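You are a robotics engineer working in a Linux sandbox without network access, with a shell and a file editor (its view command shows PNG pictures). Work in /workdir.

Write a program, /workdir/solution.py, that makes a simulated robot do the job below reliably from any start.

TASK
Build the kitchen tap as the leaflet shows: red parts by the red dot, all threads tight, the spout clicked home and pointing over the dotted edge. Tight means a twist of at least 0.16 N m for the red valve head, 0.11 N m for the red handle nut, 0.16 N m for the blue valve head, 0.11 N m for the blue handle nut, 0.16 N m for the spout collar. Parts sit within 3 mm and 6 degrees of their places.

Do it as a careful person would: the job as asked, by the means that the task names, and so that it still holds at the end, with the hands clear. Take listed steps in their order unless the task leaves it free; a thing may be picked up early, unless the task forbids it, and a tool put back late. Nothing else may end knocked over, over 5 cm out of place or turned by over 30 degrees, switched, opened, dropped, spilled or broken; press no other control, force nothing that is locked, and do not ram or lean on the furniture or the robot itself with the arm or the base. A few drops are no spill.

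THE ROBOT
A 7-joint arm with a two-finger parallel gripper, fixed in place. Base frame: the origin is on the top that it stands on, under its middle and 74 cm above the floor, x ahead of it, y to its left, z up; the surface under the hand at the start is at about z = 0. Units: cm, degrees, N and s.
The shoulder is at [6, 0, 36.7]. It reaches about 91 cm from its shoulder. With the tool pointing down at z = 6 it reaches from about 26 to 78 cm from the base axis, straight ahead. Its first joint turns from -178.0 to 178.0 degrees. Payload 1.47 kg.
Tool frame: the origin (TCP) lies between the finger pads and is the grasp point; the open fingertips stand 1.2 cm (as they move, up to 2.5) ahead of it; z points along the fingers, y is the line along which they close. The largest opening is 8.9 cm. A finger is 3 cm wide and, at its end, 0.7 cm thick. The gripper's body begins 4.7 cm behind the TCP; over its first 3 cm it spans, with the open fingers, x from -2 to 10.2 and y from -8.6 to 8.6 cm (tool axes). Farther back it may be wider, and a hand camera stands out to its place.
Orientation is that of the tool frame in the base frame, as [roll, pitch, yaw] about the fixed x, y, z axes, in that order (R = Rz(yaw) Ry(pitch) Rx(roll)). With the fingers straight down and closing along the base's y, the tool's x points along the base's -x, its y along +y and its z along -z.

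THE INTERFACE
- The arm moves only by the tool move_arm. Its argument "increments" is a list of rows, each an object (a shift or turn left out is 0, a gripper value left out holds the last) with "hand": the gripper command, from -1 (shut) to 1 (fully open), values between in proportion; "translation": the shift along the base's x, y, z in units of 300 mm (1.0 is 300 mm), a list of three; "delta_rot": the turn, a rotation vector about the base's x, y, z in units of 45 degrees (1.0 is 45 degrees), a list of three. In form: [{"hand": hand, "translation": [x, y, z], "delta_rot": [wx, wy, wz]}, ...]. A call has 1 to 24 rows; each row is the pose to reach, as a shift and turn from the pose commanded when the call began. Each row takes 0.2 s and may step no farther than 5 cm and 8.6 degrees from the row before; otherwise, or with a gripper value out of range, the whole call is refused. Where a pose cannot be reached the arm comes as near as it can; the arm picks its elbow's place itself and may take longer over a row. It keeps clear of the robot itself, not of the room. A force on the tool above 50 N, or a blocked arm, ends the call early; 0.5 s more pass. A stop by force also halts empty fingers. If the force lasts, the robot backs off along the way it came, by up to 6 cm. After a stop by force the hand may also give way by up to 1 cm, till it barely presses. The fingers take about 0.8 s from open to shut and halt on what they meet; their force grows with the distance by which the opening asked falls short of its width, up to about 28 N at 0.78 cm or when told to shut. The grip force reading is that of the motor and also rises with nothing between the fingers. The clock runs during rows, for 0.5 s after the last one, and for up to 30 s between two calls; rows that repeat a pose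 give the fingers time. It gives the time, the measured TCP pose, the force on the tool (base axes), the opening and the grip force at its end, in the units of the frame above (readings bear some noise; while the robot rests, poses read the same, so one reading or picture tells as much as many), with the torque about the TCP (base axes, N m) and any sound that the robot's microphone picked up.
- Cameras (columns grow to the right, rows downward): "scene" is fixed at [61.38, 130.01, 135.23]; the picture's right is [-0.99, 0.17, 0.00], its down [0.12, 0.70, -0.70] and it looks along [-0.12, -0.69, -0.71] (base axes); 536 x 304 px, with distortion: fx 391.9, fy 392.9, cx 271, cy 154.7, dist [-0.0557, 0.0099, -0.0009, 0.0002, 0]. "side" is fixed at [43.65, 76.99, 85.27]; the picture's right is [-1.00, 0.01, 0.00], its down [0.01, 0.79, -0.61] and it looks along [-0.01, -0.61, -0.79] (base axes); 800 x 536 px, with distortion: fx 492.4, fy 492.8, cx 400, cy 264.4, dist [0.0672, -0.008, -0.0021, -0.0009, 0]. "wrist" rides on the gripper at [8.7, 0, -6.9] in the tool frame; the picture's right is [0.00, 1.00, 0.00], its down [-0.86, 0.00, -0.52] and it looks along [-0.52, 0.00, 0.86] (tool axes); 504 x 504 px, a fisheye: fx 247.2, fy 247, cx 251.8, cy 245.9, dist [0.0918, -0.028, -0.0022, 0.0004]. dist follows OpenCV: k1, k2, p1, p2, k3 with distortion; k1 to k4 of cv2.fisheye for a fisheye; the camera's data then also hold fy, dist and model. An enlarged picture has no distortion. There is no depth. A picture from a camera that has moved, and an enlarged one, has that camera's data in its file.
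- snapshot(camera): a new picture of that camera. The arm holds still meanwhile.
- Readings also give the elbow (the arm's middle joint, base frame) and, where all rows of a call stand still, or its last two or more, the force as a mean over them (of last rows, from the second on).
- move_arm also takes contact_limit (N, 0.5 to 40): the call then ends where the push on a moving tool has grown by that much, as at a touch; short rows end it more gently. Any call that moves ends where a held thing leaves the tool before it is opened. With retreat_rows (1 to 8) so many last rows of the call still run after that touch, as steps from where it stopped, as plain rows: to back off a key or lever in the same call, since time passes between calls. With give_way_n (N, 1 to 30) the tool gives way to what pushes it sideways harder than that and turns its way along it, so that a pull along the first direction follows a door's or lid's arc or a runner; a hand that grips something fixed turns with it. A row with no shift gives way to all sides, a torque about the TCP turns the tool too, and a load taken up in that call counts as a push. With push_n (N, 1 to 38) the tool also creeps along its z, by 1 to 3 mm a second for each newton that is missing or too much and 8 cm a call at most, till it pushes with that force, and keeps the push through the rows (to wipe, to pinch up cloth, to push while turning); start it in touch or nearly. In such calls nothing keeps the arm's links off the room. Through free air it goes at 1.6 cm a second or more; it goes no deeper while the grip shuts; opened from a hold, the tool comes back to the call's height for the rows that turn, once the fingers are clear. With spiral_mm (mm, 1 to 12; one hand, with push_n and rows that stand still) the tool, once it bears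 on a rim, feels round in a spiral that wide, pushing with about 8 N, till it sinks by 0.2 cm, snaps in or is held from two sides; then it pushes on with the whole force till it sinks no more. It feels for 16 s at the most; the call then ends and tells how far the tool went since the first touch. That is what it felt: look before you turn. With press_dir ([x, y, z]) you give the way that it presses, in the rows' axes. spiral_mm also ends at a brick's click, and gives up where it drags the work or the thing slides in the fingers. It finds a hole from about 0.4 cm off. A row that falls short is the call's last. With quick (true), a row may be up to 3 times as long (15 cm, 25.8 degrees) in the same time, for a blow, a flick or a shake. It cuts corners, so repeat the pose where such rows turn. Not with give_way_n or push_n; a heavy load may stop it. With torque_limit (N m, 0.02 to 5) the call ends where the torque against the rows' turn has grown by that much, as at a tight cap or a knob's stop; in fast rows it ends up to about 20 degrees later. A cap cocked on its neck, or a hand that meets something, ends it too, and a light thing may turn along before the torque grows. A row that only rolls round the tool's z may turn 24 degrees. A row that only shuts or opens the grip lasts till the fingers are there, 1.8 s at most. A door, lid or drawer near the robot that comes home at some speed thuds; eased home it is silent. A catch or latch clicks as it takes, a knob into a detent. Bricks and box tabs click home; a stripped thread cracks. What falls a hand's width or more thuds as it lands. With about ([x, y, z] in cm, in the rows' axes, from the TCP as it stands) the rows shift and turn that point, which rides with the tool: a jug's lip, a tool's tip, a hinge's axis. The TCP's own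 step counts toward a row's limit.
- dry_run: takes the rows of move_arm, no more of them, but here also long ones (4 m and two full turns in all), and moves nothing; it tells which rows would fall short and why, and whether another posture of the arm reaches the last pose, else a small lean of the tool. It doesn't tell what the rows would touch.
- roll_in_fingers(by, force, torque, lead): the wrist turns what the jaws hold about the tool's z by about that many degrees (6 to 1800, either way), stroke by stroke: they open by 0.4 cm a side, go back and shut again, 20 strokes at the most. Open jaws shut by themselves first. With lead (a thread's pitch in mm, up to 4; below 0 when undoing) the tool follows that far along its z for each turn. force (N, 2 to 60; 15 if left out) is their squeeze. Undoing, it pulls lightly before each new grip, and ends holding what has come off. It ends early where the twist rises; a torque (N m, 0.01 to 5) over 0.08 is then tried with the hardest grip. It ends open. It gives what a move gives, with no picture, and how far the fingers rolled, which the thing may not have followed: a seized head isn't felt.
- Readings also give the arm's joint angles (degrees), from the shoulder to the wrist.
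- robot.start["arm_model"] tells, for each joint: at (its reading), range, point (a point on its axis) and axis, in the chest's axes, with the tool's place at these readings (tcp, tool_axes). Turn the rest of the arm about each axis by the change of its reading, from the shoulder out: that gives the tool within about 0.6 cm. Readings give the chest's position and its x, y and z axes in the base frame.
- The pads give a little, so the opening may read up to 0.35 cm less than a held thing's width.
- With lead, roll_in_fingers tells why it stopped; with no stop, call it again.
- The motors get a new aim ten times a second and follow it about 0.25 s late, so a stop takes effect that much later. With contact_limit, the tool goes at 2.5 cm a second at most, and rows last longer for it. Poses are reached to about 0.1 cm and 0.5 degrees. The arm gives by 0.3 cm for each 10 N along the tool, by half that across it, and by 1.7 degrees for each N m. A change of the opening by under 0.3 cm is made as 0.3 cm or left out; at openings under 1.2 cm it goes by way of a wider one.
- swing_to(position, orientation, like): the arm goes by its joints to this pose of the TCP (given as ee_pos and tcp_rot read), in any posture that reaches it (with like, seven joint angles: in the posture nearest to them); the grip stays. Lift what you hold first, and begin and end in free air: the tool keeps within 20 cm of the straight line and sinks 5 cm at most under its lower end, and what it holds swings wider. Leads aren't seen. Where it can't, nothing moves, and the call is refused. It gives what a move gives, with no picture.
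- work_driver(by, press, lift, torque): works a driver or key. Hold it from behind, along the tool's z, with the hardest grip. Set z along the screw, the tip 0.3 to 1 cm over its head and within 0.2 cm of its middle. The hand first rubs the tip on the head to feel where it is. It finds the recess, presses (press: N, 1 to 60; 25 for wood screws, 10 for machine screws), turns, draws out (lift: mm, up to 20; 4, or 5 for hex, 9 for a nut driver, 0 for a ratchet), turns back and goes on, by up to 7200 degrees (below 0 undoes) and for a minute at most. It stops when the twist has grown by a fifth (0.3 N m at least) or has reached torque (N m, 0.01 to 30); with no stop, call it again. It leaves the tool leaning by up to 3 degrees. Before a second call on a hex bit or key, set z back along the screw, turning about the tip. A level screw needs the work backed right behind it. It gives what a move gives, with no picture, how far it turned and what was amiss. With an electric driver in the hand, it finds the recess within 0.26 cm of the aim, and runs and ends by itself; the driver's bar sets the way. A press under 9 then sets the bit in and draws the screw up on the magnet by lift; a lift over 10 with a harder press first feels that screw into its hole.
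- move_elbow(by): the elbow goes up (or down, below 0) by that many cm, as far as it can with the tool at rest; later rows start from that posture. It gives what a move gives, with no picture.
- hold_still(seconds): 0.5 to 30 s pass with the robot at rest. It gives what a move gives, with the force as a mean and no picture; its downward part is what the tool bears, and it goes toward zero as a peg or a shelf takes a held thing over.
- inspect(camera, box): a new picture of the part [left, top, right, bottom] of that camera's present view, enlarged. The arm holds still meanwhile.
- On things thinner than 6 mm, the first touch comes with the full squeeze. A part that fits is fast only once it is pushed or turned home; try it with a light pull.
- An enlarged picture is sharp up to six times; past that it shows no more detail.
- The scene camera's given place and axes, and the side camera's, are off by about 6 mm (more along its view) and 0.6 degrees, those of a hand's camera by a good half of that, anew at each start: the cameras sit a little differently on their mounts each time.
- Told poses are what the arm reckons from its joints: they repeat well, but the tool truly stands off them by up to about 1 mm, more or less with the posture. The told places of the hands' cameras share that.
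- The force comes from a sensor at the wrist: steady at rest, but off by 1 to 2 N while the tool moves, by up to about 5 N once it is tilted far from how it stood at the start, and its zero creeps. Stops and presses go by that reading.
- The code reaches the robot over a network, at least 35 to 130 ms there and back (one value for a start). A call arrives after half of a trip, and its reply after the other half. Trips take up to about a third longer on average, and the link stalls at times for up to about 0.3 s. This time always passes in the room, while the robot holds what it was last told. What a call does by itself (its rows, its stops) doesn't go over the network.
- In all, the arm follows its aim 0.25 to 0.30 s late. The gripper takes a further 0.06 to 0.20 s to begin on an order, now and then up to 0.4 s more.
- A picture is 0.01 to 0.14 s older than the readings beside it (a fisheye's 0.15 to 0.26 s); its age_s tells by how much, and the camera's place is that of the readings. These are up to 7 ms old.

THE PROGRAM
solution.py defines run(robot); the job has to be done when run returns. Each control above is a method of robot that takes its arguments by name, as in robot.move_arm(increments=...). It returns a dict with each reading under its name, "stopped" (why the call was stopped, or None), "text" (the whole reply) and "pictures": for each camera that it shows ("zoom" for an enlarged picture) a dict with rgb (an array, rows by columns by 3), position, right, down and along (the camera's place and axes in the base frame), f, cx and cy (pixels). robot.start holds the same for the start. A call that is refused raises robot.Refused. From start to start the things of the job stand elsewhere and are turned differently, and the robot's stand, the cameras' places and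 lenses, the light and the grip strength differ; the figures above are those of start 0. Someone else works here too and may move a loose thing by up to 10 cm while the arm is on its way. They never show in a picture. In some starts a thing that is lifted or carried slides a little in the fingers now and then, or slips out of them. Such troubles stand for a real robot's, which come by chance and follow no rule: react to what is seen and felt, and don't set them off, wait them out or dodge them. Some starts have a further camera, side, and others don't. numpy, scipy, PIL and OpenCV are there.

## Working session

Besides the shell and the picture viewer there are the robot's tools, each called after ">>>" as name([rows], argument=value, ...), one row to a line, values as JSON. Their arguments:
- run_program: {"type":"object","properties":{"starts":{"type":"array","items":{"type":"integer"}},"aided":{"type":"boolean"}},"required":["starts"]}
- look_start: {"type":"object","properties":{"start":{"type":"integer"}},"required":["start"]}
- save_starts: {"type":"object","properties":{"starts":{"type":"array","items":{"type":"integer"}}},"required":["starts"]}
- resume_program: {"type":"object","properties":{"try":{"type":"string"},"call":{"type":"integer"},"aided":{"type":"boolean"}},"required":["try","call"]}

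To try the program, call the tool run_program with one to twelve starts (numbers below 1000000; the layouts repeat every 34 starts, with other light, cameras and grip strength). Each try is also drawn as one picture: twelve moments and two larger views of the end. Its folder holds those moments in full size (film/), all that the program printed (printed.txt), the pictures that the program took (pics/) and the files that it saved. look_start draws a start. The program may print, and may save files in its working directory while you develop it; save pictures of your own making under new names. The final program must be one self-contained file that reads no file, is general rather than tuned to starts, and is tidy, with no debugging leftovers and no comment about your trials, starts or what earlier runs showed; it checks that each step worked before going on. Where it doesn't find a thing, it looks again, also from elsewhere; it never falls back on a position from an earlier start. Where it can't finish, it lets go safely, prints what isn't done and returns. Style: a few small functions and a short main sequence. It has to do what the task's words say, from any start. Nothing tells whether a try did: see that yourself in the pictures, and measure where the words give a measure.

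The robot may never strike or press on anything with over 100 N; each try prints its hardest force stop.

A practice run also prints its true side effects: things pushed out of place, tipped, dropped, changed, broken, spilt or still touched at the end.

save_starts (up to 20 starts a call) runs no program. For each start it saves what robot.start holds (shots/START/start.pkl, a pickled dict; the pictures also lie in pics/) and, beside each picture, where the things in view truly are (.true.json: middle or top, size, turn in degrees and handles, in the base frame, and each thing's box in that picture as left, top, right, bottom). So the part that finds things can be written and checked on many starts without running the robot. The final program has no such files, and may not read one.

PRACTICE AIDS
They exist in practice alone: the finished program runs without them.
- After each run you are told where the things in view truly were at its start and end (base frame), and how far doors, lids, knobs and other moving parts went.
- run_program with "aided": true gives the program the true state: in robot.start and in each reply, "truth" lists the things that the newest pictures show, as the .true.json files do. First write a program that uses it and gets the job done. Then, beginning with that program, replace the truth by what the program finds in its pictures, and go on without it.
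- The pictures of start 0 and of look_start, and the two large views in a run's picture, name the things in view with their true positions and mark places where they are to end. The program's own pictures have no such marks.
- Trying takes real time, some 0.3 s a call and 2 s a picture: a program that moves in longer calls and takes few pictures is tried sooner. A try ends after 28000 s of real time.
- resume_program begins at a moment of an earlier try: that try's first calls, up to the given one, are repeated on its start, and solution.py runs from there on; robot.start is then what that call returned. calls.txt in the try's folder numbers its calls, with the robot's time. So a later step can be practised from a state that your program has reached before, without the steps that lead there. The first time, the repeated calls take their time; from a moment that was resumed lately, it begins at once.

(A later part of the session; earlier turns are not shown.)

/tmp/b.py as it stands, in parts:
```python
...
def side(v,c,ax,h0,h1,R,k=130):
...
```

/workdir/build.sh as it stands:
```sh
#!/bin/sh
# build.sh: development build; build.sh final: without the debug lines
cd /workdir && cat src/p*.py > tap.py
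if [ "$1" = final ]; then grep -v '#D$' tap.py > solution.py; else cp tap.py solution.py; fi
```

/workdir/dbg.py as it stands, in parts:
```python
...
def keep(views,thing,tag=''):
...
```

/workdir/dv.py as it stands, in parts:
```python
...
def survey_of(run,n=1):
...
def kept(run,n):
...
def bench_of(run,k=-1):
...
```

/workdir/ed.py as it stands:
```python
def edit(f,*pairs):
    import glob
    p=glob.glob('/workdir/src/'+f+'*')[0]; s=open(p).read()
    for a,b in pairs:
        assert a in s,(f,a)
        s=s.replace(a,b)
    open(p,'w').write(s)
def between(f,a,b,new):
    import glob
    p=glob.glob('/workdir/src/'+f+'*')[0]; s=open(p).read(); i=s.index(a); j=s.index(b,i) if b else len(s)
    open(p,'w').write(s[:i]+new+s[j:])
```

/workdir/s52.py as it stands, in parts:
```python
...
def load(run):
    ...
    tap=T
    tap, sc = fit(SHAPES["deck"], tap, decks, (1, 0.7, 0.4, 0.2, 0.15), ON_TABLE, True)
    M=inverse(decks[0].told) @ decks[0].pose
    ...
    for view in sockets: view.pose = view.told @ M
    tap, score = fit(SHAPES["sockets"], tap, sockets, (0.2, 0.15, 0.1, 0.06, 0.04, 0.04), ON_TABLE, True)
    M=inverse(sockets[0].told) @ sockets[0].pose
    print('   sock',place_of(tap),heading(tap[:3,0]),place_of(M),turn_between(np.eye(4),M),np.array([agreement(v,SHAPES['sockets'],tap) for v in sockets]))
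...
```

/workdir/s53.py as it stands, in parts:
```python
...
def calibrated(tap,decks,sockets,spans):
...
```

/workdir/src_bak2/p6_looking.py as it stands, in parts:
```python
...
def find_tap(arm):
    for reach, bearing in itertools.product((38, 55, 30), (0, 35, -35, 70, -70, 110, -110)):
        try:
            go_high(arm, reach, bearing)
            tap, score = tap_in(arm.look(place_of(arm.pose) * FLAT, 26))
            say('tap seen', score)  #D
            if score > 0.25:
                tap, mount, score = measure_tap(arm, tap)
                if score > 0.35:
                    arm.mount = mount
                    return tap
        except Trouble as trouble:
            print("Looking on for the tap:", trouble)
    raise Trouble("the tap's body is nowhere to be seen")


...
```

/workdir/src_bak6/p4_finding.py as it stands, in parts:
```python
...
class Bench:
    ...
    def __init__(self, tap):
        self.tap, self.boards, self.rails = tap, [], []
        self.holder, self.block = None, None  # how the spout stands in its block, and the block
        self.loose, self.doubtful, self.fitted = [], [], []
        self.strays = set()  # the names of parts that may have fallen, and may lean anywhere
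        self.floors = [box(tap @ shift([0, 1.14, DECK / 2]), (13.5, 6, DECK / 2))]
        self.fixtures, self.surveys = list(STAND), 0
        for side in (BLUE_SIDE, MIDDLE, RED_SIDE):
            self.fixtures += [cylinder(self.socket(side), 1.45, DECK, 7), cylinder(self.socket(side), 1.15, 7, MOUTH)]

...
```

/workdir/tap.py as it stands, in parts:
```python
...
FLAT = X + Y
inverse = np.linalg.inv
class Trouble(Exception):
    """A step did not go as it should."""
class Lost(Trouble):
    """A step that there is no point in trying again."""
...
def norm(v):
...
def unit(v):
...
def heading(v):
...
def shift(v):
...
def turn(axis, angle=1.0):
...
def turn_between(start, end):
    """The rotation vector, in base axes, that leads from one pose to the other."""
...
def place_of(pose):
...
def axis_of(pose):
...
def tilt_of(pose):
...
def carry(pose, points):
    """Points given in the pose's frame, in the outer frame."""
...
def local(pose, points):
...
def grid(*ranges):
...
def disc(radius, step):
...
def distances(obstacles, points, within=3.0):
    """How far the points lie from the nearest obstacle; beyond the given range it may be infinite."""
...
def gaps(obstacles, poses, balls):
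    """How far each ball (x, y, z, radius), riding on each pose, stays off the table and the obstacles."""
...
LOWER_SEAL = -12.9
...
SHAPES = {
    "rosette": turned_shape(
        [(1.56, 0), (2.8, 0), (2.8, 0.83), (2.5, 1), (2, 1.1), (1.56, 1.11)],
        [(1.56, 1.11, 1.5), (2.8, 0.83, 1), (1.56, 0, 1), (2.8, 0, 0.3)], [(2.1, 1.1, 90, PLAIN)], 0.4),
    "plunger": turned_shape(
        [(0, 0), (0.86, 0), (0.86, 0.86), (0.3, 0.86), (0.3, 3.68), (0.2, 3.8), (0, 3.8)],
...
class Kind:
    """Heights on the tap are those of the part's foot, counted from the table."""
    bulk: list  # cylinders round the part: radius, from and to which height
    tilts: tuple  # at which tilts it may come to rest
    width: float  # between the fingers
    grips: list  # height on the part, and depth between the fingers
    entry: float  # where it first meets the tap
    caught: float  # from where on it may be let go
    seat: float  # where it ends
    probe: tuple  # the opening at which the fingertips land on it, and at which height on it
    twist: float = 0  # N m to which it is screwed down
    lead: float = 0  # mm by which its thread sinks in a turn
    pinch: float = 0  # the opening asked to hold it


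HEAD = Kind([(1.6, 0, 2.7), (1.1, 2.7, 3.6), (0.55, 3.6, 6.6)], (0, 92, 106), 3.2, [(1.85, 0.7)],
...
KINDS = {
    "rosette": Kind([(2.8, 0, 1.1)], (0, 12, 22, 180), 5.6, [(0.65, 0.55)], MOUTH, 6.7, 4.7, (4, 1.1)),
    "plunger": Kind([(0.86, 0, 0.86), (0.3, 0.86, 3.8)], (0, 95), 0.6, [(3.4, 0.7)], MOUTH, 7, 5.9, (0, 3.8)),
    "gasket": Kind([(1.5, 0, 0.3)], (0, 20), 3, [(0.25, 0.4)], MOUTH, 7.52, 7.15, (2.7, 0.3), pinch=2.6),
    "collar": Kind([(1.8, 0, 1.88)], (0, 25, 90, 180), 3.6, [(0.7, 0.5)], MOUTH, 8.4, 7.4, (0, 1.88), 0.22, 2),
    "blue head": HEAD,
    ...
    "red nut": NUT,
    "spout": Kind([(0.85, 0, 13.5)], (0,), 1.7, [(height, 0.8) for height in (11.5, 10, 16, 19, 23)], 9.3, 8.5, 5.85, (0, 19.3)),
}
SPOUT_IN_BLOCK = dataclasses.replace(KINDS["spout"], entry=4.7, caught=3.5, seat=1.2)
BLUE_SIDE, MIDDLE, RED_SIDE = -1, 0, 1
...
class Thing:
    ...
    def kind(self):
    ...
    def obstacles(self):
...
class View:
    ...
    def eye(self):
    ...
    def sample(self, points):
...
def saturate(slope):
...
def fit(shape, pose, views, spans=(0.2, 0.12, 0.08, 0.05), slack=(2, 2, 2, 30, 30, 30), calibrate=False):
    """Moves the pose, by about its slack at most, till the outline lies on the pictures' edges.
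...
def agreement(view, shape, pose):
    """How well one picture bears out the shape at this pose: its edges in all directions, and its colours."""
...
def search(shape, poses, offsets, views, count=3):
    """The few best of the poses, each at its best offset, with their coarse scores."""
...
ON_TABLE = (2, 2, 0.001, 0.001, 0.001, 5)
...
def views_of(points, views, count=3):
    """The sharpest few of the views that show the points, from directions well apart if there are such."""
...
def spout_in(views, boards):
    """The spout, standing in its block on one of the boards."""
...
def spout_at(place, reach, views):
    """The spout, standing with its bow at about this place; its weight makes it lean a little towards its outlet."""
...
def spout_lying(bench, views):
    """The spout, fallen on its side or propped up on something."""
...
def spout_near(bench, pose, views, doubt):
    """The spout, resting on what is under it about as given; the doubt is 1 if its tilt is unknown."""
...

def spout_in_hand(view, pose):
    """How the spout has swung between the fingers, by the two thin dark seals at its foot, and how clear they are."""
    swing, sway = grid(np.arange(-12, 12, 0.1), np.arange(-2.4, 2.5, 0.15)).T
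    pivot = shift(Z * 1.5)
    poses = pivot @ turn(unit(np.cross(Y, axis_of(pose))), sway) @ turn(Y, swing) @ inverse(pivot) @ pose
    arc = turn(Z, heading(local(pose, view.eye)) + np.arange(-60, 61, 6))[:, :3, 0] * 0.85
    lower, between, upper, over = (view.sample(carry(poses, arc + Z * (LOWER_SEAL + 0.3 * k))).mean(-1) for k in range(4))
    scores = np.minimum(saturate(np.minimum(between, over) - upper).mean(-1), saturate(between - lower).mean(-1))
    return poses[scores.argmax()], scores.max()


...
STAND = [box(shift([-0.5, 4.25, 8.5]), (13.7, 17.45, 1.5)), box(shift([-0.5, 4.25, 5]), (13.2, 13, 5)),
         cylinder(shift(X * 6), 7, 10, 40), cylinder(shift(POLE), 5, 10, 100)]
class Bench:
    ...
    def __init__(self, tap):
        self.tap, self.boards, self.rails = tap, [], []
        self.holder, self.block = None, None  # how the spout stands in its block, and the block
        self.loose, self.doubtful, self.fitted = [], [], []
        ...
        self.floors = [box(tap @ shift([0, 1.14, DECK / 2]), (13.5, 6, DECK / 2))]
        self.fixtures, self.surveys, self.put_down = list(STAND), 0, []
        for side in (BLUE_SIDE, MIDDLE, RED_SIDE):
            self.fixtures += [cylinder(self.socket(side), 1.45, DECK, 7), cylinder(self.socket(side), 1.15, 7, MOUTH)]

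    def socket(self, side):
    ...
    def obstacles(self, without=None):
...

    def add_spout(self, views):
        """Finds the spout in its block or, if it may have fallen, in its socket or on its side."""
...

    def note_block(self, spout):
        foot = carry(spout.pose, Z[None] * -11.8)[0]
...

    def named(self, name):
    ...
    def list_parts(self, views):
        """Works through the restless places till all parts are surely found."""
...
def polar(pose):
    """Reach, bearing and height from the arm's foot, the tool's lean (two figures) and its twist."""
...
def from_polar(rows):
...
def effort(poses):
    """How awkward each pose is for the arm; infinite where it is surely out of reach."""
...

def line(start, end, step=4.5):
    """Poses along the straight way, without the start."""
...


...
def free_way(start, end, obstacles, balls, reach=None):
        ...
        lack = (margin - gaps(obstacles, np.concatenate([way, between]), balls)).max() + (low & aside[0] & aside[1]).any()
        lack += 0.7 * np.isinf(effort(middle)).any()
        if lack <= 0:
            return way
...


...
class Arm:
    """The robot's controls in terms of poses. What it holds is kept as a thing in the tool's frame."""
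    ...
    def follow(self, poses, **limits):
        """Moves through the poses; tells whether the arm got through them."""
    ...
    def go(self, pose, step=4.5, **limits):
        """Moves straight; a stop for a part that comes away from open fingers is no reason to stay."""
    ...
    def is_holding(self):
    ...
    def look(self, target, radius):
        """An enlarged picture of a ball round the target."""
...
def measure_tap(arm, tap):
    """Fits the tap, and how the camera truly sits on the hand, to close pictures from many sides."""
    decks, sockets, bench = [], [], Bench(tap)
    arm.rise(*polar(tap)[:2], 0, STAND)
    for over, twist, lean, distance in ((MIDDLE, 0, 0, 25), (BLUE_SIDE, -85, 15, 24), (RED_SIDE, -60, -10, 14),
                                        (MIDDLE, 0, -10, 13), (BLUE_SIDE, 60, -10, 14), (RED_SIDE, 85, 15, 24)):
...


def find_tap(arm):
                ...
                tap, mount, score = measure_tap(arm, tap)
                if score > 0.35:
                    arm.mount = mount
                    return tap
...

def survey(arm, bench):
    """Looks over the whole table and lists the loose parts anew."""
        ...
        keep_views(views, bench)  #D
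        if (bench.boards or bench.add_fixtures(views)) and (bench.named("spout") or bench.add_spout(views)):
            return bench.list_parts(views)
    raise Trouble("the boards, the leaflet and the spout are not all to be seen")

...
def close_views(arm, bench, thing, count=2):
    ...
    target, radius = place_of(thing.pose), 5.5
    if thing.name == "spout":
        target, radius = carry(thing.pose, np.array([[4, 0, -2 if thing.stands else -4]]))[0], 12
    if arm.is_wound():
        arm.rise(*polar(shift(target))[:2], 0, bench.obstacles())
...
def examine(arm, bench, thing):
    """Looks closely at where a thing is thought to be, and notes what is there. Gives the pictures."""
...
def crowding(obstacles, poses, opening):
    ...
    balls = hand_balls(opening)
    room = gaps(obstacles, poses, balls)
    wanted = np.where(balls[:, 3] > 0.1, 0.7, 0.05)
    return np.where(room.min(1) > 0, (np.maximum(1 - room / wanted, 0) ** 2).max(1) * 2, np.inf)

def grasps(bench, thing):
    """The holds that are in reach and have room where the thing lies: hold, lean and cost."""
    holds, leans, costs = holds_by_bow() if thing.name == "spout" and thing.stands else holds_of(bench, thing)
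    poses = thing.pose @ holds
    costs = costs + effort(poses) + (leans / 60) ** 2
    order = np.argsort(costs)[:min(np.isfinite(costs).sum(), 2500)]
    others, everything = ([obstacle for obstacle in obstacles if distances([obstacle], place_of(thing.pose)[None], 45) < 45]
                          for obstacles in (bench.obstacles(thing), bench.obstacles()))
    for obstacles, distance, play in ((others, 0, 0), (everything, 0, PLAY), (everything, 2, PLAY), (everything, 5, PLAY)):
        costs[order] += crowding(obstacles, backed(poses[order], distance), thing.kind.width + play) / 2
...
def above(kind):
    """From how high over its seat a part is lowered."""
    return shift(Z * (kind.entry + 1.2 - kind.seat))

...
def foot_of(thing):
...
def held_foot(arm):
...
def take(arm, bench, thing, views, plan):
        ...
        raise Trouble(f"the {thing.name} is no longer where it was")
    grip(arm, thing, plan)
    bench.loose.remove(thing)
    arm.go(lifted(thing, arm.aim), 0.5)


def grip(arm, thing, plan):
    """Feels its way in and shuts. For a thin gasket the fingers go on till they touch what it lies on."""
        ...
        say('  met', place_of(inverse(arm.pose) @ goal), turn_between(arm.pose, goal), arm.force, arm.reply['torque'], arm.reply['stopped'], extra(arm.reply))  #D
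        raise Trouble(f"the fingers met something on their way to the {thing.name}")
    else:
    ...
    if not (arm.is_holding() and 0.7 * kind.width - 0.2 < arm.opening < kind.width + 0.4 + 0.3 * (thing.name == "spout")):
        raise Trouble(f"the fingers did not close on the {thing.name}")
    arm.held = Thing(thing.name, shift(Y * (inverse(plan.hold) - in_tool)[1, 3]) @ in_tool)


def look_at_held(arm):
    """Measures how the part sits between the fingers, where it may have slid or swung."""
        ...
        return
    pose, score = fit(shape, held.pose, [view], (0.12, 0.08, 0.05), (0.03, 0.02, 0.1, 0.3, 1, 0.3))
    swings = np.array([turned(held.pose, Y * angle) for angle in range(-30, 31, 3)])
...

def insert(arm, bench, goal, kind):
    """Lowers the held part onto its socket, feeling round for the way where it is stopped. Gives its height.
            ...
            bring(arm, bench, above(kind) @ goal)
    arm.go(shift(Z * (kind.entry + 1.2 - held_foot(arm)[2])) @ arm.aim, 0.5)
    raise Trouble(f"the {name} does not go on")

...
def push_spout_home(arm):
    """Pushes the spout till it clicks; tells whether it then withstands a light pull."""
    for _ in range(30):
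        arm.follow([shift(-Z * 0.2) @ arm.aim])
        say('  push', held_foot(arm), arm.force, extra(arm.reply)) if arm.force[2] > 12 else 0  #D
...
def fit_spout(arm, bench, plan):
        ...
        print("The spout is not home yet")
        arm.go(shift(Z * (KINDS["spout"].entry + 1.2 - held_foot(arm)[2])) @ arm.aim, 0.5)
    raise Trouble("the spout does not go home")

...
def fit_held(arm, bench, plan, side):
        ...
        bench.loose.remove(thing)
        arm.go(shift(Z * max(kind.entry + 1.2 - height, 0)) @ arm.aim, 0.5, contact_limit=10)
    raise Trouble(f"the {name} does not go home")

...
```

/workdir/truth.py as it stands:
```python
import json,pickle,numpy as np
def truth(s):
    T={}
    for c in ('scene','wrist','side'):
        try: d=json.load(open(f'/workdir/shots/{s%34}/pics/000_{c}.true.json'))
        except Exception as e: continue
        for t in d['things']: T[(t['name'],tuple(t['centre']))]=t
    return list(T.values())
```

```bash
cd /workdir; cat > e4.py <<'EOF'
from ed import *
edit('p6',('decks, (1, 0.7, 0.4, 0.2, 0.15), ON_TABLE, True)','decks, (2, 1.5, 1, 0.7, 0.4, 0.2, 0.15), ON_TABLE, True)'),
('''    tap, score = fit(SHAPES["sockets"], tap, sockets, (0.2, 0.15, 0.1, 0.06, 0.04, 0.04), ON_TABLE, True)
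''','''    tap, _ = fit(SHAPES["sockets"], tap, sockets, (0.2, 0.15, 0.1, 0.06, 0.04, 0.04), ON_TABLE, True)
    score = np.nanpercentile([agreement(view, SHAPES["sockets"], tap) for view in sockets], 30)
'''),('if score > 0.35:\n                    arm.mount','if score > 0.25:\n                    arm.mount'),
('''to close pictures from many sides."""''','''to close pictures from many sides.

    Also tells how well nearly all of the pictures bear that out.
    """'''))
EOF
./py e4.py; ./build.sh; cat > s54.py <<'EOF'
from s52 import *
exec(open('s53.py').read().split('for run in')[0])
rng=np.random.default_rng(0)
for f in sorted(glob.glob('runs/*/cal.pkl')):
    run=f.split('/')[1]; decks,sockets,T=load(run)
    print(run[4:],np.array([calibrated(T@shift(turn(Z,rng.uniform(0,360))[:3,0]*d)@turn(Z,rng.normal()*1.5),decks,sockets,(2,1.5,1,.7,.4,.2,.15))[0] for d in (.5,1,1.5)]),end='; ',flush=True)
EOF
./py s54.py > s54.out 2>&1 &
cat > s55.py <<'EOF'
from dv import *
class R:
    start=pickle.load(open('shots/0/start.pkl','rb')); Refused=Exception
arm=Arm(R); m=R.start['arm_model']
for k in m: print(k,m[k])
def links(q):
    P=np.eye(4); pts=[];ax=[]
    for point,axis,ch in zip(m['point'],m['axis'],np.array(q)-arm.first[1]):
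        p=np.add(point,R.start['chest position']); pts.append(carry(P,p[None])[0]); ax.append(P[:3,:3]@axis)
        P=P@shift(p)@turn(np.array(axis),ch)@shift(-p)
    return np.array(pts),np.array(ax),P@arm.first[0]
if __name__=='__main__':
  for run,q in (('028_start118',[-26.3, 62.7, -36.3, 105.5, 15.2, -14.2, 38.3]),('028_start118',[-27.0, 64.8, -35.5, 103.3, 16.6, -14.8, 37.4]),('027_start84',[-82.8, 55.8, 18.0, 95.2, .2, 3.7, -31.3])):
    b=bench_of(run); pts,ax,T=links(q); print(run,'tool',place_of(T),polar(T)); print(np.hstack([pts,ax,local(T,pts)]))
    seg=np.vstack([np.linspace(pts[k],pts[k+1],8) for k in range(3,6)]+[np.linspace(pts[6],place_of(T),12)])
    for t in b.fitted+b.loose:
        d=distances(t.obstacles(),seg,30)
        if d.min()<11: print('   ',t.name,place_of(t.pose),d.min().round(1),local(T,seg[d.argmin()]))
EOF
./py s55.py;  grep -m2 ' met ' runs/028_start118/log.txt
```

```text
at [-56.11, -29.21, 5.16, 140.86, 2.65, 68.23, 127.29]
range [[-175.0, 175.0], [-116.0, 118.0], [-175.0, 175.0], [-3.0, 181.0], [-175.0, 175.0], [-95.0, 178.0], [-175.0, 175.0]]
point [[6.0, 0.0, 0.0], [6.0, 0.0, 0.0], [-1.97, 11.87, 25.58], [0.96, 8.34, 28.13], [22.32, -18.99, 22.64], [22.32, -18.99, 22.64], [26.93, -25.03, 12.95]]
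axis [[0.0, 0.0, 1.0], [0.8301, 0.5576, 0.0], [-0.2721, 0.4051, 0.8728], [0.7829, 0.6205, -0.0439], [0.5642, -0.738, -0.3702], [0.7942, 0.6076, -0.001], [-0.0004, -0.0012, -1.0]]
slides [False, False, False, False, False, False, False]
tcp [26.93, -25.05, -2.03]
tool_axes [[-1.0, -0.0023, 0.0004], [-0.0023, 1.0, -0.0011], [-0.0004, -0.0012, -1.0]]
028_start118 tool [ 35.6  -60.79   7.66] [ 67.61 -64.04   7.66 -19.81 -41.53 -25.88]
[[  6.     0.    36.69   0.     0.     1.   -21.3   29.25 -64.06]
 [  6.     0.    36.69   0.44   0.9    0.   -21.3   29.25 -64.06]
 [ 29.34 -11.54  50.13   0.8   -0.39   0.46  -3.64   5.89 -64.96]
 [ 29.7  -15.19  46.38   0.6    0.6   -0.53  -3.8    5.56 -59.73]
 [ 30.79 -38.91  20.5   -0.15  -0.56  -0.81  -5.95   4.68 -24.69]
 [ 30.79 -38.91  20.5    0.79   0.43  -0.44  -5.95   4.68 -24.69]
 [ 35.53 -50.02  18.09   0.01  -0.72  -0.69   0.02  -0.02 -14.99]]
    plunger [ 32.26 -39.03   7.8 ] 10.5 [ -4.24   3.34 -21.92]
    blue head [ 32.26 -39.03  10.7 ] 6.3 [ -5.09   4.01 -23.3 ]
    shroud [ 32.26 -39.03   8.6 ] 8.5 [ -3.39   2.67 -20.53]
    handle [ 32.26 -39.03  12.3 ] 6.6 [ -3.39   2.67 -20.53]
    blue nut [ 32.26 -39.03  13.9 ] 5.5 [ -4.24   3.34 -21.92]
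    spout [ 33.41 -68.45  14.52] 7.0 [0. 0. 0.]
    red nut [ 35.53 -64.1    2.14] 5.2 [0. 0. 0.]
028_start118 tool [ 36.15 -61.14   6.7 ] [ 68.17 -63.75   6.7  -19.67 -42.05 -25.68]
[[  6.     0.    36.69   0.     0.     1.   -20.52  29.11 -65.41]
 [  6.     0.    36.69   0.45   0.89   0.   -20.52  29.11 -65.41]
 [ 29.62 -12.04  49.17   0.81  -0.41   0.43  -3.1    5.55 -64.94]
 [ 29.85 -15.59  45.31   0.59   0.61  -0.53  -3.45   5.39 -59.7 ]
 [ 31.18 -39.17  19.32  -0.14  -0.56  -0.81  -6.02   4.58 -24.69]
 [ 31.18 -39.17  19.32   0.79   0.43  -0.43  -6.02   4.58 -24.69]
 [ 35.94 -50.29  17.04   0.01  -0.72  -0.69   0.02  -0.02 -14.99]]
    plunger [ 32.26 -39.03   7.8 ] 9.4 [ -5.16   3.93 -23.3 ]
    blue head [ 32.26 -39.03  10.7 ] 5.1 [ -5.16   3.93 -23.3 ]
    shroud [ 32.26 -39.03   8.6 ] 7.4 [ -4.29   3.27 -21.92]
    handle [ 32.26 -39.03  12.3 ] 5.6 [ -4.29   3.27 -21.92]
    blue nut [ 32.26 -39.03  13.9 ] 4.3 [ -5.16   3.93 -23.3 ]
    spout [ 33.41 -68.45  14.52] 6.8 [0. 0. 0.]
    red nut [ 35.53 -64.1    2.14] 4.2 [0. 0. 0.]
027_start84 tool [ 34.32 -63.15   6.19] [ 69.21 -65.85   6.19  10.52 -28.31  21.  ]
[[  6.     0.    36.69   0.     0.     1.   -40.48 -24.54 -58.99]
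 [  6.     0.    36.69   0.99   0.13   0.   -40.48 -24.54 -58.99]
 [  9.04 -24.05  53.16   0.1   -0.82   0.56 -15.7   -9.57 -63.54]
 [ 10.99 -26.63  49.03   0.92   0.29   0.26 -15.01  -9.14 -58.35]
 [ 24.45 -47.56  24.25   0.36  -0.42  -0.83  -6.47  -3.97 -24.68]
 [ 24.45 -47.56  24.25   0.92   0.29   0.26  -6.47  -3.97 -24.68]
 [ 29.06 -57.78  19.16   0.35  -0.36  -0.86   0.02  -0.02 -14.99]]
    spout [ 24.18 -68.66  14.86] 6.6 [ 0.01 -0.   -4.09]
    red nut [ 35.42 -64.03   1.93] 3.5 [0. 0. 0.]
  met [-0.95  0.29  4.19] [-0.09  0.19 -0.28] [-0.8 -0.4 -0.2] [0.01, -0.06, 0.11] stopped in row 8: the arm was blocked (hand on something outside); the commanded pose is now the measured one the wrist leant on something, up to 72 N hardest press of base, trunk or arm so far: 71 N stops so far: 1
TROUBLE the fingers met something on their way to the red nut [-26.3, 62.7, -36.3, 105.5, 15.2, -14.2, 38.3]
```

```bash
cd /workdir; cat s54.out; echo; cat > s56.py <<'EOF'
from dv import *
for run in sys.argv[1:]:
    T,V=survey_of(run); b=bench_of(run,0); sp=b.named('spout')[0]
    out=[]
    for pose in (sp.pose, sp.pose@shift(X*10)@turn(Z,180)):
        pose=shift(place_of(pose)*FLAT+Z*14.7)
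        near=views_of(place_of(pose) + np.outer([-9, -4, 1, 6], Z), V, 4)
        if len(near)<2: out.append(None); continue
        st=search(SHAPES['stem'],pose[None],disc(2.1,.15),near,1)[0]
        s=spout_at(place_of(pose),.75,near)
        out.append((local(T,place_of(s.pose)).round(1),len(near),round(st[1],2),round(s.score,2),np.array([agreement(v,SHAPES['spout'],s.pose) for v in near])))
    print(run,out)
EOF
./py s56.py 027_start84 028_start88 028_start84 028_start118 028_start85 028_start89 021_start54 028_start112
```

```text
start35 [0.52 0.52 0.52]; start37 [0.45 0.44 0.45]; start40 [0.53 0.53 0.53]; start42 [0.55 0.55 0.55]; start43 [0.47 0.47 0.08]; start54 [0.39 0.39 0.39]; start48 [0.5 0.5 0.5]; start49 [0.5 0.5 0.1]; start51 [0.53 0.53 0.04]; start52 [0.45 0.46 0.05]; start53 [0.48 0.48 0.48]; start56 [0.45 0.45 0.45]; start57 [0.39 0.39 0.39]; 
027_start84 [(array([-38.6,   8.2,  14.8]), 3, 0.85, 0.3, array([0.2 , 0.4 , 0.15])), (array([-38.6,  -1.1,  14.7]), 3, 0.8, 0.27, array([0.32, 0.23, 0.12]))]
028_start88 [(array([-38.6,   8.7,  14.9]), 3, 0.81, 0.25, array([0.19, 0.32, 0.12])), (array([-38.5,  -1.2,  14.7]), 3, 0.8, 0.34, array([0.46, 0.22, 0.17]))]
028_start84 [(array([-38.6,  -1.1,  14.6]), 3, 0.81, 0.29, array([0.4 , 0.19, 0.19])), (array([-38.3,   9.1,  14.5]), 3, 0.81, 0.28, array([0.2 , 0.35, 0.06]))]
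028_start118 [(array([-38.5,  -1. ,  14.7]), 3, 0.77, 0.33, array([0.34, 0.1 , 0.32])), (array([-38.5,   9. ,  14.3]), 3, 0.77, 0.3, array([0.2 , 0.4 , 0.11]))]
028_start85 [(array([-38.4,  -1.1,  14.4]), 4, 0.72, 0.43, array([0.2 , 0.45, 0.28, 0.55])), (array([-38.5,   8.9,  14.6]), 4, 0.54, 0.22, array([0.12, 0.11, 0.29, 0.24]))]
028_start89 [(array([-38.4,  -1.1,  14.7]), 4, 0.75, 0.52, array([0.51, 0.27, 0.48, 0.55])), (array([-38.6,   8.7,  14.5]), 4, 0.47, 0.23, array([0.22, 0.16, 0.29, 0.16]))]
021_start54 [(array([-38.4,  -1.2,  14.6]), 3, 0.79, 0.27, array([0.39, 0.16, 0.13])), (array([-38.6,   8.8,  14.7]), 3, 0.81, 0.3, array([0.21, 0.37, 0.24]))]
028_start112 [(array([-41.6,  -0.9,  14.7]), 4, 0.71, 0.33, array([0.35, 0.18, 0.45, 0.09])), (array([-41.4,   9.1,  14.5]), 3, 0.56, 0.29, array([0.29, 0.13, 0.29]))]
```

```bash
cd /workdir; cat > s57.py <<'EOF'
from dv import *
for run in sorted(glob.glob('runs/02[278]_start*')):
    run=run.split('/')[1]; L=open(f'runs/{run}/log.txt').read()
    m=re.search(r'== spout 0.*?examined spout.*?\[k (\d+) \]',L,re.S)
    if not m: continue
    n=int(m.group(1)); t,v1=kept(run,n-1); _,v2=kept(run,n); V=[v1,v2]; T=bench_of(run,0).tap; out=[]
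    for pose in (t.pose, t.pose@shift(X*10)@turn(Z,180)):
        s=spout_at(place_of(pose)*FLAT+Z*14.7,1.5,V)
        out.append((local(T,place_of(s.pose)).round(1),round(s.score,2),np.array([agreement(v,SHAPES['spout'],s.pose) for v in V]),np.array([agreement(v,SHAPES['stem'],s.pose) for v in V])))
    print(run,re.sub(r'array|[(),]','',str(out)))
EOF
./py s57.py
```

```text
022_start52 [[-38.3  -1.2  14.7] 0.54 [0.49 0.59] [0.22 0.27] [-38.2   8.8  14.7] 0.31 [0.25 0.38] [0.04 0.03]]
022_start53 [[-39.5  -1.5  14.8] 0.48 [0.36 0.61] [0.14 0.32] [-39.3   8.5  14.8] 0.37 [0.32 0.41] [0.02 0.03]]
022_start57 [[-38.3  -1.2  14.7] 0.43 [0.36 0.5 ] [0.13 0.2 ] [-38.2   8.8  14.8] 0.3 [0.23 0.37] [0.02 0.02]]
022_start60 [[-38.5  -1.1  14.7] 0.49 [0.41 0.57] [0.14 0.27] [-38.4   8.9  14.7] 0.37 [0.33 0.4 ] [0.02 0.04]]
022_start62 [[-39.7  -1.6  14.7] 0.45 [0.46 0.44] [0.16 0.13] [-39.6   8.3  14.5] 0.28 [0.24 0.32] [0.01 0.03]]
022_start63 [[-38.4  -1.2  14.6] 0.52 [0.51 0.53] [0.27 0.24] [-38.1   8.7  14.4] 0.27 [0.25 0.29] [0.12 0.05]]
022_start64 [[-38.7  -1.1  14.7] 0.48 [0.34 0.63] [0.15 0.3 ] [-38.5   8.8  14.9] 0.37 [0.32 0.42] [0.02 0.04]]
027_start69 [[-38.4  -1.2  14.7] 0.48 [0.47 0.5 ] [0.23 0.21] [-38.3   8.8  14.7] 0.31 [0.26 0.35] [0.05 0.03]]
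027_start74 [[-38.4  -1.2  14.6] 0.51 [0.56 0.47] [0.12 0.17] [-38.4   8.8  14.6] 0.32 [0.32 0.32] [0.04 0.02]]
027_start82 [[-38.3  -1.2  14.6] 0.52 [0.52 0.52] [0.18 0.21] [-38.2   8.7  14.4] 0.26 [0.23 0.28] [0.04 0.05]]
027_start83 [[-38.5  -1.1  14.6] 0.53 [0.54 0.53] [0.18 0.24] [-38.4   8.9  14.7] 0.35 [0.36 0.34] [0.04 0.03]]
027_start90 [[-38.5  -1.1  14.7] 0.5 [0.36 0.65] [0.12 0.32] [-38.4   8.9  14.7] 0.36 [0.31 0.4 ] [0.02 0.02]]
028_start105 [[-41.3  -0.8  14.7] 0.39 [0.45 0.34] [0.12 0.22] [-41.3   9.2  14.6] 0.26 [0.25 0.27] [0.01 0.01]]
028_start111 [[-38.4  -1.2  14.7] 0.5 [0.5 0.5] [0.12 0.22] [-38.4   8.8  14.8] 0.31 [0.29 0.33] [0.01 0.01]]
028_start112 [[-41.6  -0.8  14.7] 0.4 [0.38 0.43] [0.15 0.31] [-41.3   9.2  14.7] 0.31 [0.27 0.34] [0.01 0.03]]
028_start85 [[-38.1  -1.1  14.7] 0.39 [0.4  0.38] [0.13 0.17] [-38.6   9.   14.8] 0.26 [0.26 0.26] [0.01 0.01]]
028_start88 [[-38.2   8.9  14.5] 0.32 [0.36 0.28] [0.04 0.09] [-38.6  -1.1  14.6] 0.41 [0.45 0.36] [0.16 0.08]]
028_start89 [[-38.4  -1.2  14.6] 0.4 [0.49 0.31] [0.17 0.06] [-38.4   8.8  14.4] 0.23 [0.13 0.32] [0.02 0.01]]
```

```bash
cd /workdir; cat > e5.py <<'EOF'
from ed import *
# spout: close check, both ways round
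between('p4','    def add_spout(self','    def note_block','''    def spout_sightings(self, views):
        """Where the spout may be: in its block or, if it may have fallen, in its socket or on its side."""
        yield spout_in(views, self.boards)
        if "spout" in self.strays:
            seat = place_of(self.seat("spout", MIDDLE))
            near = views_of(seat + np.outer([-4, 1, 6], Z), views, 4)
            yield spout_at(seat, 0.3, near) if len(near) > 1 else None
            yield spout_lying(self, views)

''')
edit('p6',('''(bench.named("spout") or bench.add_spout(views)):
            return bench.list_parts(views)
    raise Trouble("the boards''','''(bench.named("spout") or find_spout(arm, bench, views)):
            return bench.list_parts(views)
    raise Lost("the boards'''),
('''def survey(arm, bench):''','''def find_spout(arm, bench, views):
    """Finds the spout and makes sure of it from close by; tells whether it did."""
    for spout in bench.spout_sightings(views):
        say('spout', spout and spout.score)  #D
        if spout and spout.score > 0.2:
            bench.loose.append(spout)
            try:
                examine(arm, bench, spout)
            except Trouble:
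                bench.loose.remove(spout)
            if spout in bench.loose:
                return True
    return False


def survey(arm, bench):'''),
('''    if thing.name == "spout":
        found = [spout_at(place_of(thing.pose), 1.5, views) if thing.stands else spout_near(bench, thing.pose, views, 0.6)]
''','''    if thing.name == "spout" and thing.stands:
        either_end = place_of(thing.pose) + np.outer([0, 10], thing.pose[:3, 0] * FLAT)
        found = [spout_at(end, 1.5, views) for end in either_end]
    elif thing.name == "spout":
        found = [spout_near(bench, thing.pose, views, 0.6)]
'''))
# spout in hand
between('p4','def spout_in_hand','POLE =','''def spout_in_hand(views, pose):
    """How the spout has swung between the fingers, by the two thin dark seals at its foot, and how clear they are."""
    swing, sway = grid(np.arange(-14, 14, 0.1), np.arange(-2.4, 2.5, 0.15)).T
    pivot, scores = shift(Z * 1.5), []
    poses = pivot @ turn(unit(np.cross(Y, axis_of(pose))), sway) @ turn(Y, swing) @ inverse(pivot) @ pose
    for view in views:
        arc = turn(Z, heading(local(pose, view.eye)) + np.arange(-60, 61, 6))[:, :3, 0] * 0.85
        lower, between, upper, over = (view.sample(carry(poses, arc + Z * (LOWER_SEAL + 0.3 * k))).mean(-1) for k in range(4))
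        scores.append(np.minimum(saturate(np.minimum(between, over) - upper).mean(-1), saturate(between - lower).mean(-1)))
    scores = np.sort(scores, 0)[:-1].mean(0)
    return poses[scores.argmax()], scores.max()


''')
between('p8','def look_at_held','    pose, score = fit(shape, held.pose','''def view_of_held(arm, target, radius):
    """A picture in the tool's frame."""
    view = arm.look(target, radius)
    view.pose = inverse(arm.pose) @ view.pose
    return view


def look_at_spout(arm):
    """Measures where the held spout's foot is. It is lifted between the pictures, so that the background changes."""
    start, views = arm.aim, []
    for rise in (3, 1.5, 0):
        arm.go(shift(Z * rise) @ start, 1)
        views.append(view_of_held(arm, held_foot(arm), 6))
    pose, score = spout_in_hand(views, arm.held.pose)
    say('  spout in hand', foot_of(Thing('spout', pose)) - foot_of(arm.held), score)  #D
    keep(views, Thing('spout', pose, score), 'held')  #D
    if score < 0.26:
        raise Trouble("the spout's foot is not to be seen")
    arm.held.pose = pose


def look_at_held(arm):
    """Measures how the part sits between the fingers, where it may have slid or swung."""
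    held, shape = arm.held, SHAPES[arm.held.name]
    if not arm.is_holding():
        raise Trouble(f"the {held.name} has slipped out")
    if held.name == "spout":
        return look_at_spout(arm) if tilt_of(arm.pose @ held.pose) < 60 else None
    view = view_of_held(arm, place_of(arm.pose @ held.pose), 4)
''')
edit('p2',('''    pinch: float = 0  # the opening asked to hold it
''','''    pinch: float = 0  # the opening asked to hold it
    clearance: float = 1.2  # from how far over its entry it is lowered
'''),('''9.3, 8.5, 5.85, (0, 19.3)),''','''
                  9.3, 8.5, 5.85, (0, 19.3), clearance=3),'''),('19, 23)], \n','19, 23)],\n'))
edit('p7',('kind.entry + 1.2 - kind.seat','kind.entry + kind.clearance - kind.seat'))
edit('p8',('''    arm.go(shift(Z * (kind.entry + 1.2 - held_foot(arm)[2])) @ arm.aim, 0.5)
    raise Trouble(f"the {name} does not go on")''','''    draw_off(arm, kind)
    raise Trouble(f"the {name} does not go on")'''),
('''        arm.go(shift(Z * (KINDS["spout"].entry + 1.2 - held_foot(arm)[2])) @ arm.aim, 0.5)
''','''        draw_off(arm, KINDS["spout"])
'''),
('''        arm.go(shift(Z * max(kind.entry + 1.2 - height, 0)) @ arm.aim, 0.5, contact_limit=10)
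''','''        draw_off(arm, kind, contact_limit=10)
'''),
('''def insert(arm''','''def draw_off(arm, kind, **limits):
    """Lifts the held part clear of its socket."""
    arm.go(shift(Z * max(kind.entry + kind.clearance - held_foot(arm)[2], 0)) @ arm.aim, 0.5, **limits)


def insert(arm'''),
('''    for _ in range(30):
        arm.follow([shift(-Z * 0.2)''','''    for _ in range(15):
        arm.follow([shift(-Z * 0.2)'''))
# wrist
edit('p5',('''def line(start''','''def wrist_gaps(obstacles, poses):
    """How far the wrist, which juts out on the arm's side of the hand, stays off things away from the arm's foot."""
    untwisted = polar(poses) * [1, 1, 1, 1, 1, 0]
    balls = np.array([(-7.6, 0, -24.7, 6), (-5.8, 4.9, -24.7, 6), (-5.8, -4.9, -24.7, 6), (-7.6, 0, -33, 6)])
    return np.where(untwisted[:, 0] > 33, gaps(obstacles, from_polar(untwisted), balls).min(1), np.inf)


def line(start'''),
('''        lack += 0.7 * np.isinf(effort(middle)).any()
''','''        lack = max(lack, -wrist_gaps(obstacles, way).min()) + 0.7 * np.isinf(effort(middle)).any()
'''))
edit('p7',('''    room = gaps(obstacles, poses, balls)
    wanted = np.where(balls[:, 3] > 0.1, 0.7, 0.05)
''','''    room = np.column_stack([gaps(obstacles, poses, balls), wrist_gaps(obstacles, poses)])
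    wanted = np.append(np.where(balls[:, 3] > 0.1, 0.7, 0.05), 2)
'''),
('''    costs = costs + effort(poses) + (leans / 60) ** 2
''','''    costs = costs + effort(poses) + (leans / 60) ** 2
    for pose in bench.blocked:
        if norm(place_of(pose - thing.pose)) < 5:
            costs += 4 * (norm(turn_between(poses, pose)) < 25)
'''),
('''    """The holds that are in reach and have room where the thing lies: hold, lean and cost."""''',
'''    """The holds that are in reach and have room where the thing lies: hold, lean and cost.

    One that is much like a hold that failed counts as worse.
    """'''))
edit('p4',('''        self.fixtures, self.surveys, self.put_down = list(STAND), 0, []
''','''        self.fixtures, self.surveys = list(STAND), 0
        self.put_down, self.blocked = [], []  # where parts were set down, and poses of the tool at which grips failed
'''))
edit('p8',('''    grip(arm, thing, plan)
    bench.loose.remove(thing)
    arm.go(lifted''','''    grip(arm, bench, thing, plan)
    arm.go(lifted'''),('''        grip(arm, thing, plan)
        bench.loose.remove(thing)
''','''        grip(arm, bench, thing, plan)
'''),('def grip(arm, thing, plan)','def grip(arm, bench, thing, plan)'),
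('''        raise Trouble(f"the fingers met something''','''        bench.blocked.append(goal)
        raise Trouble(f"the fingers met something'''),
('''        raise Trouble(f"the fingers did not close''','''        bench.blocked.append(goal)
        raise Trouble(f"the fingers did not close'''),
('''[1, 3]) @ in_tool)
''','''[1, 3]) @ in_tool)
    bench.loose.remove(thing)
'''))
EOF
./py e5.py; ./build.sh; cat s54.out; cat > s58.py <<'EOF'
from s55 import *
# predicted wrist against the true one, for logged postures with a low hand
E=[]
for f in glob.glob('runs/0[12]*/log.txt'):
    for m_ in re.finditer(r'(?:dry|TROUBLE[^\[]*) (\[[-\d., ]+\])',open(f).read()):
        if ',' not in m_.group(1): continue
        q=eval(m_.group(1))
        if len(q)!=7: continue
        pts,ax,T=links(q); p=polar(T)
        if p[0]>33 and p[2]<15:
            U=from_polar((p*[1,1,1,1,1,0])[None])[0]; w=local(U,pts[5]); E.append((round(heading(-w)),round(p[0]),round(p[3]),round(p[4]),round(pts[5][2]),q[2],q[5]))
print(sorted(set(E)))
b=bench_of('028_start118'); t=b.named('red nut')[0]
for q in ([-26.3, 62.7, -36.3, 105.5, 15.2, -14.2, 38.3],): print(wrist_gaps(b.obstacles(),links(q)[2][None]))
t0=time.time(); G=grasps(b,t); print(len(G),time.time()-t0)
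for h,l,c in G[:8]: print(polar(t.pose@h),l,round(c,2),wrist_gaps(b.obstacles(),(t.pose@h)[None]))
EOF
./py s58.py | tail -n +8
```

```text
start35 [0.52 0.52 0.52]; start37 [0.45 0.44 0.45]; start40 [0.53 0.53 0.53]; start42 [0.55 0.55 0.55]; start43 [0.47 0.47 0.08]; start54 [0.39 0.39 0.39]; start48 [0.5 0.5 0.5]; start49 [0.5 0.5 0.1]; start51 [0.53 0.53 0.04]; start52 [0.45 0.46 0.05]; start53 [0.48 0.48 0.48]; start56 [0.45 0.45 0.45]; start57 [0.39 0.39 0.39]; start60 [0.5  0.49 0.5 ]; start62 [0.49 0.07 0.49]; start63 [0.52 0.52 0.52]; start64 [0.54 0.54 0.54]; start67 [0.51 0.51 0.51]; start56 [0.43 0.43 0.04]; start64 [0.53 0.53 0.53]; start67 [0.49 0.48 0.48]; start69 [0.51 0.51 0.51]; start71 [0.48 0.48 0.48]; start74 [0.51 0.5  0.05]; start76 [0.53 0.53 0.53]; start77 [0.48 0.48 0.48]; start78 [0.55 0.55 0.05]; start82 [0.47 0.47 0.2 ]; start83 [0.52 0.52 0.52]; start84 [0.52 0.52 0.52]; start90 [0.51 0.51 0.05]; start101 [0.5 0.5 0.5]; start105 [0.45 0.45 0.45]; start110 [0.49 0.49 0.49]; start111 [0.49 0.49 0.49]; start112 [0.5 0.5 0.5]; start118 [0.47 0.48 0.48]; start84 [0.51 0.51 0.5 ]; start85 [0.4 0.4 0.4]; start88 [0.49 0.49 0.49]; start89 [0.54 0.54 0.54]; [(-33, 34, 0, -15, 34, 8.9, -3.6), (-23, 70, 8, -34, 29, 21.8, 1.7), (-21, 48, -10, -55, 17, 153.5, -66.7), (-15, 49, -1, -15, 34, 8.3, 8.3), (-13, 53, -11, -44, 18, -23.6, -45.1), (-13, 68, -20, -42, 19, -36.0, -14.7), (-13, 68, -20, -41, 19, -36.4, -13.8), (-13, 68, -20, -41, 19, -35.9, -13.8), (-12, 68, -20, -42, 19, -35.8, -14.5), (-12, 68, -20, -42, 19, -35.6, -15.0), (-12, 68, -20, -42, 19, -35.5, -15.3), (-12, 68, -20, -42, 19, -35.5, -14.8), (-12, 68, -20, -42, 20, -36.4, -14.2), (-12, 68, -20, -42, 21, -36.4, -14.3), (-12, 68, -20, -42, 21, -36.3, -14.2), (-12, 68, -19, -42, 19, -35.3, -14.7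), (-11, 68, -19, -42, 19, -34.8, -14.6), (-10, 63, 0, 0, 38, 19.0, 51.3), (-10, 68, -20, -42, 19, -35.2, -15.1), (-10, 68, -20, -42, 19, -34.8, -15.1), (-10, 68, -20, -42, 20, -35.6, -14.0), (-10, 68, -19, -42, 19, -34.8, -15.0), (-9, 67, 0, 0, 27, 17.2, 49.8), (-8, 51, 0, 0, 37, 14.9, 35.1), (-8, 56, 0, 0, 32, 10.6, 33.8), (-7, 40, -1, -6, 36, 12.7, 16.1), (-7, 57, 0, 0, 38, 12.7, 42.1), (-6, 61, 0, -7, 37, 9.9, 37.2), (-5, 63, 0, 0, 37, 10.0, 49.8), (-4, 41, 0, 0, 37, 11.9, 26.4), (-4, 43, 1, 0, 38, 16.1, 30.1), (-4, 49, 0, 0, 27, 3.9, 20.7), (-4, 63, 0, -1, 37, 7.7, 48.2), (-4, 63, 0, 0, 37, 7.1, 48.8), (-4, 63, 0, 0, 37, 7.3, 48.4), (-4, 63, 0, 0, 37, 7.4, 48.9), (-4, 63, 0, 0, 37, 7.5, 48.5), (-4, 63, 0, 0, 37, 7.5, 48.8), (-4, 63, 0, 0, 37, 7.7, 48.8), (-3, 36, 0, 0, 34, 6.6, 18.0), (-3, 68, 0, 0, 33, 6.6, 55.4), (-2, 42, 0, 0, 38, 5.5, 28.6), (-1, 40, -3, 48, 33, -3.0, 90.8), (0, 35, 0, 0, 39, -15.9, 26.6), (0, 35, 2, 0, 29, 7.2, 6.5), (1, 41, 1, 0, 39, 3.4, 29.2), (2, 34, 0, -1, 37, -17.2, 19.9), (2, 44, 0, 0, 38, -5.0, 29.7), (3, 42, -3, 49, 34, -11.1, 94.5), (4, 40, 3, -6, 33, 11.9, 9.5), (4, 52, -11, -44, 17, -7.8, -48.5), (8, 47, 1, 22, 38, -15.0, 65.3), (8, 47, 2, 27, 38, -15.9, 71.5), (8, 54, 0, 1, 38, -13.4, 40.3), (10, 40, 1, 0, 38, -32.8, 28.2), (10, 49, 4, 49, 34, -20.5, 110.4), (10, 51, 0, 0, 39, -19.5, 39.3), (11, 69, 11, -28, 24, 18.0, 3.7), (17, 47, 1, -8, 35, -17.6, 17.9), (22, 40, 1, -1, 32, -21.4, 18.2)]
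[-0.82]
17 0.6056666374206543
[ 70.26 -65.2    4.27 -10.1  -18.06 139.47] 22.0 3.34 [18.74]
[ 70.23 -65.19   4.36 -10.11 -18.06 139.46] 22.0 4.55 [18.83]
[ 70.03 -64.81   4.24 -14.04 -13.73 124.19] 22.0 4.9 [17.77]
[ 70.03 -64.81   4.24 -14.04 -13.73 124.19] 22.0 4.9 [17.77]
[ 70.2  -65.27   4.29  -5.26 -21.17 154.48] 22.0 5.09 [18.37]
[ 69.97 -65.01   4.31 -15.43 -24.05 138.99] 30.0 5.25 [16.4]
[ 69.97 -65.01   4.31 -15.43 -24.05 138.99] 30.0 5.25 [16.4]
[ 69.99 -65.02   4.22  -7.54 -15.   139.43] 18.0 5.33 [19.74]
```

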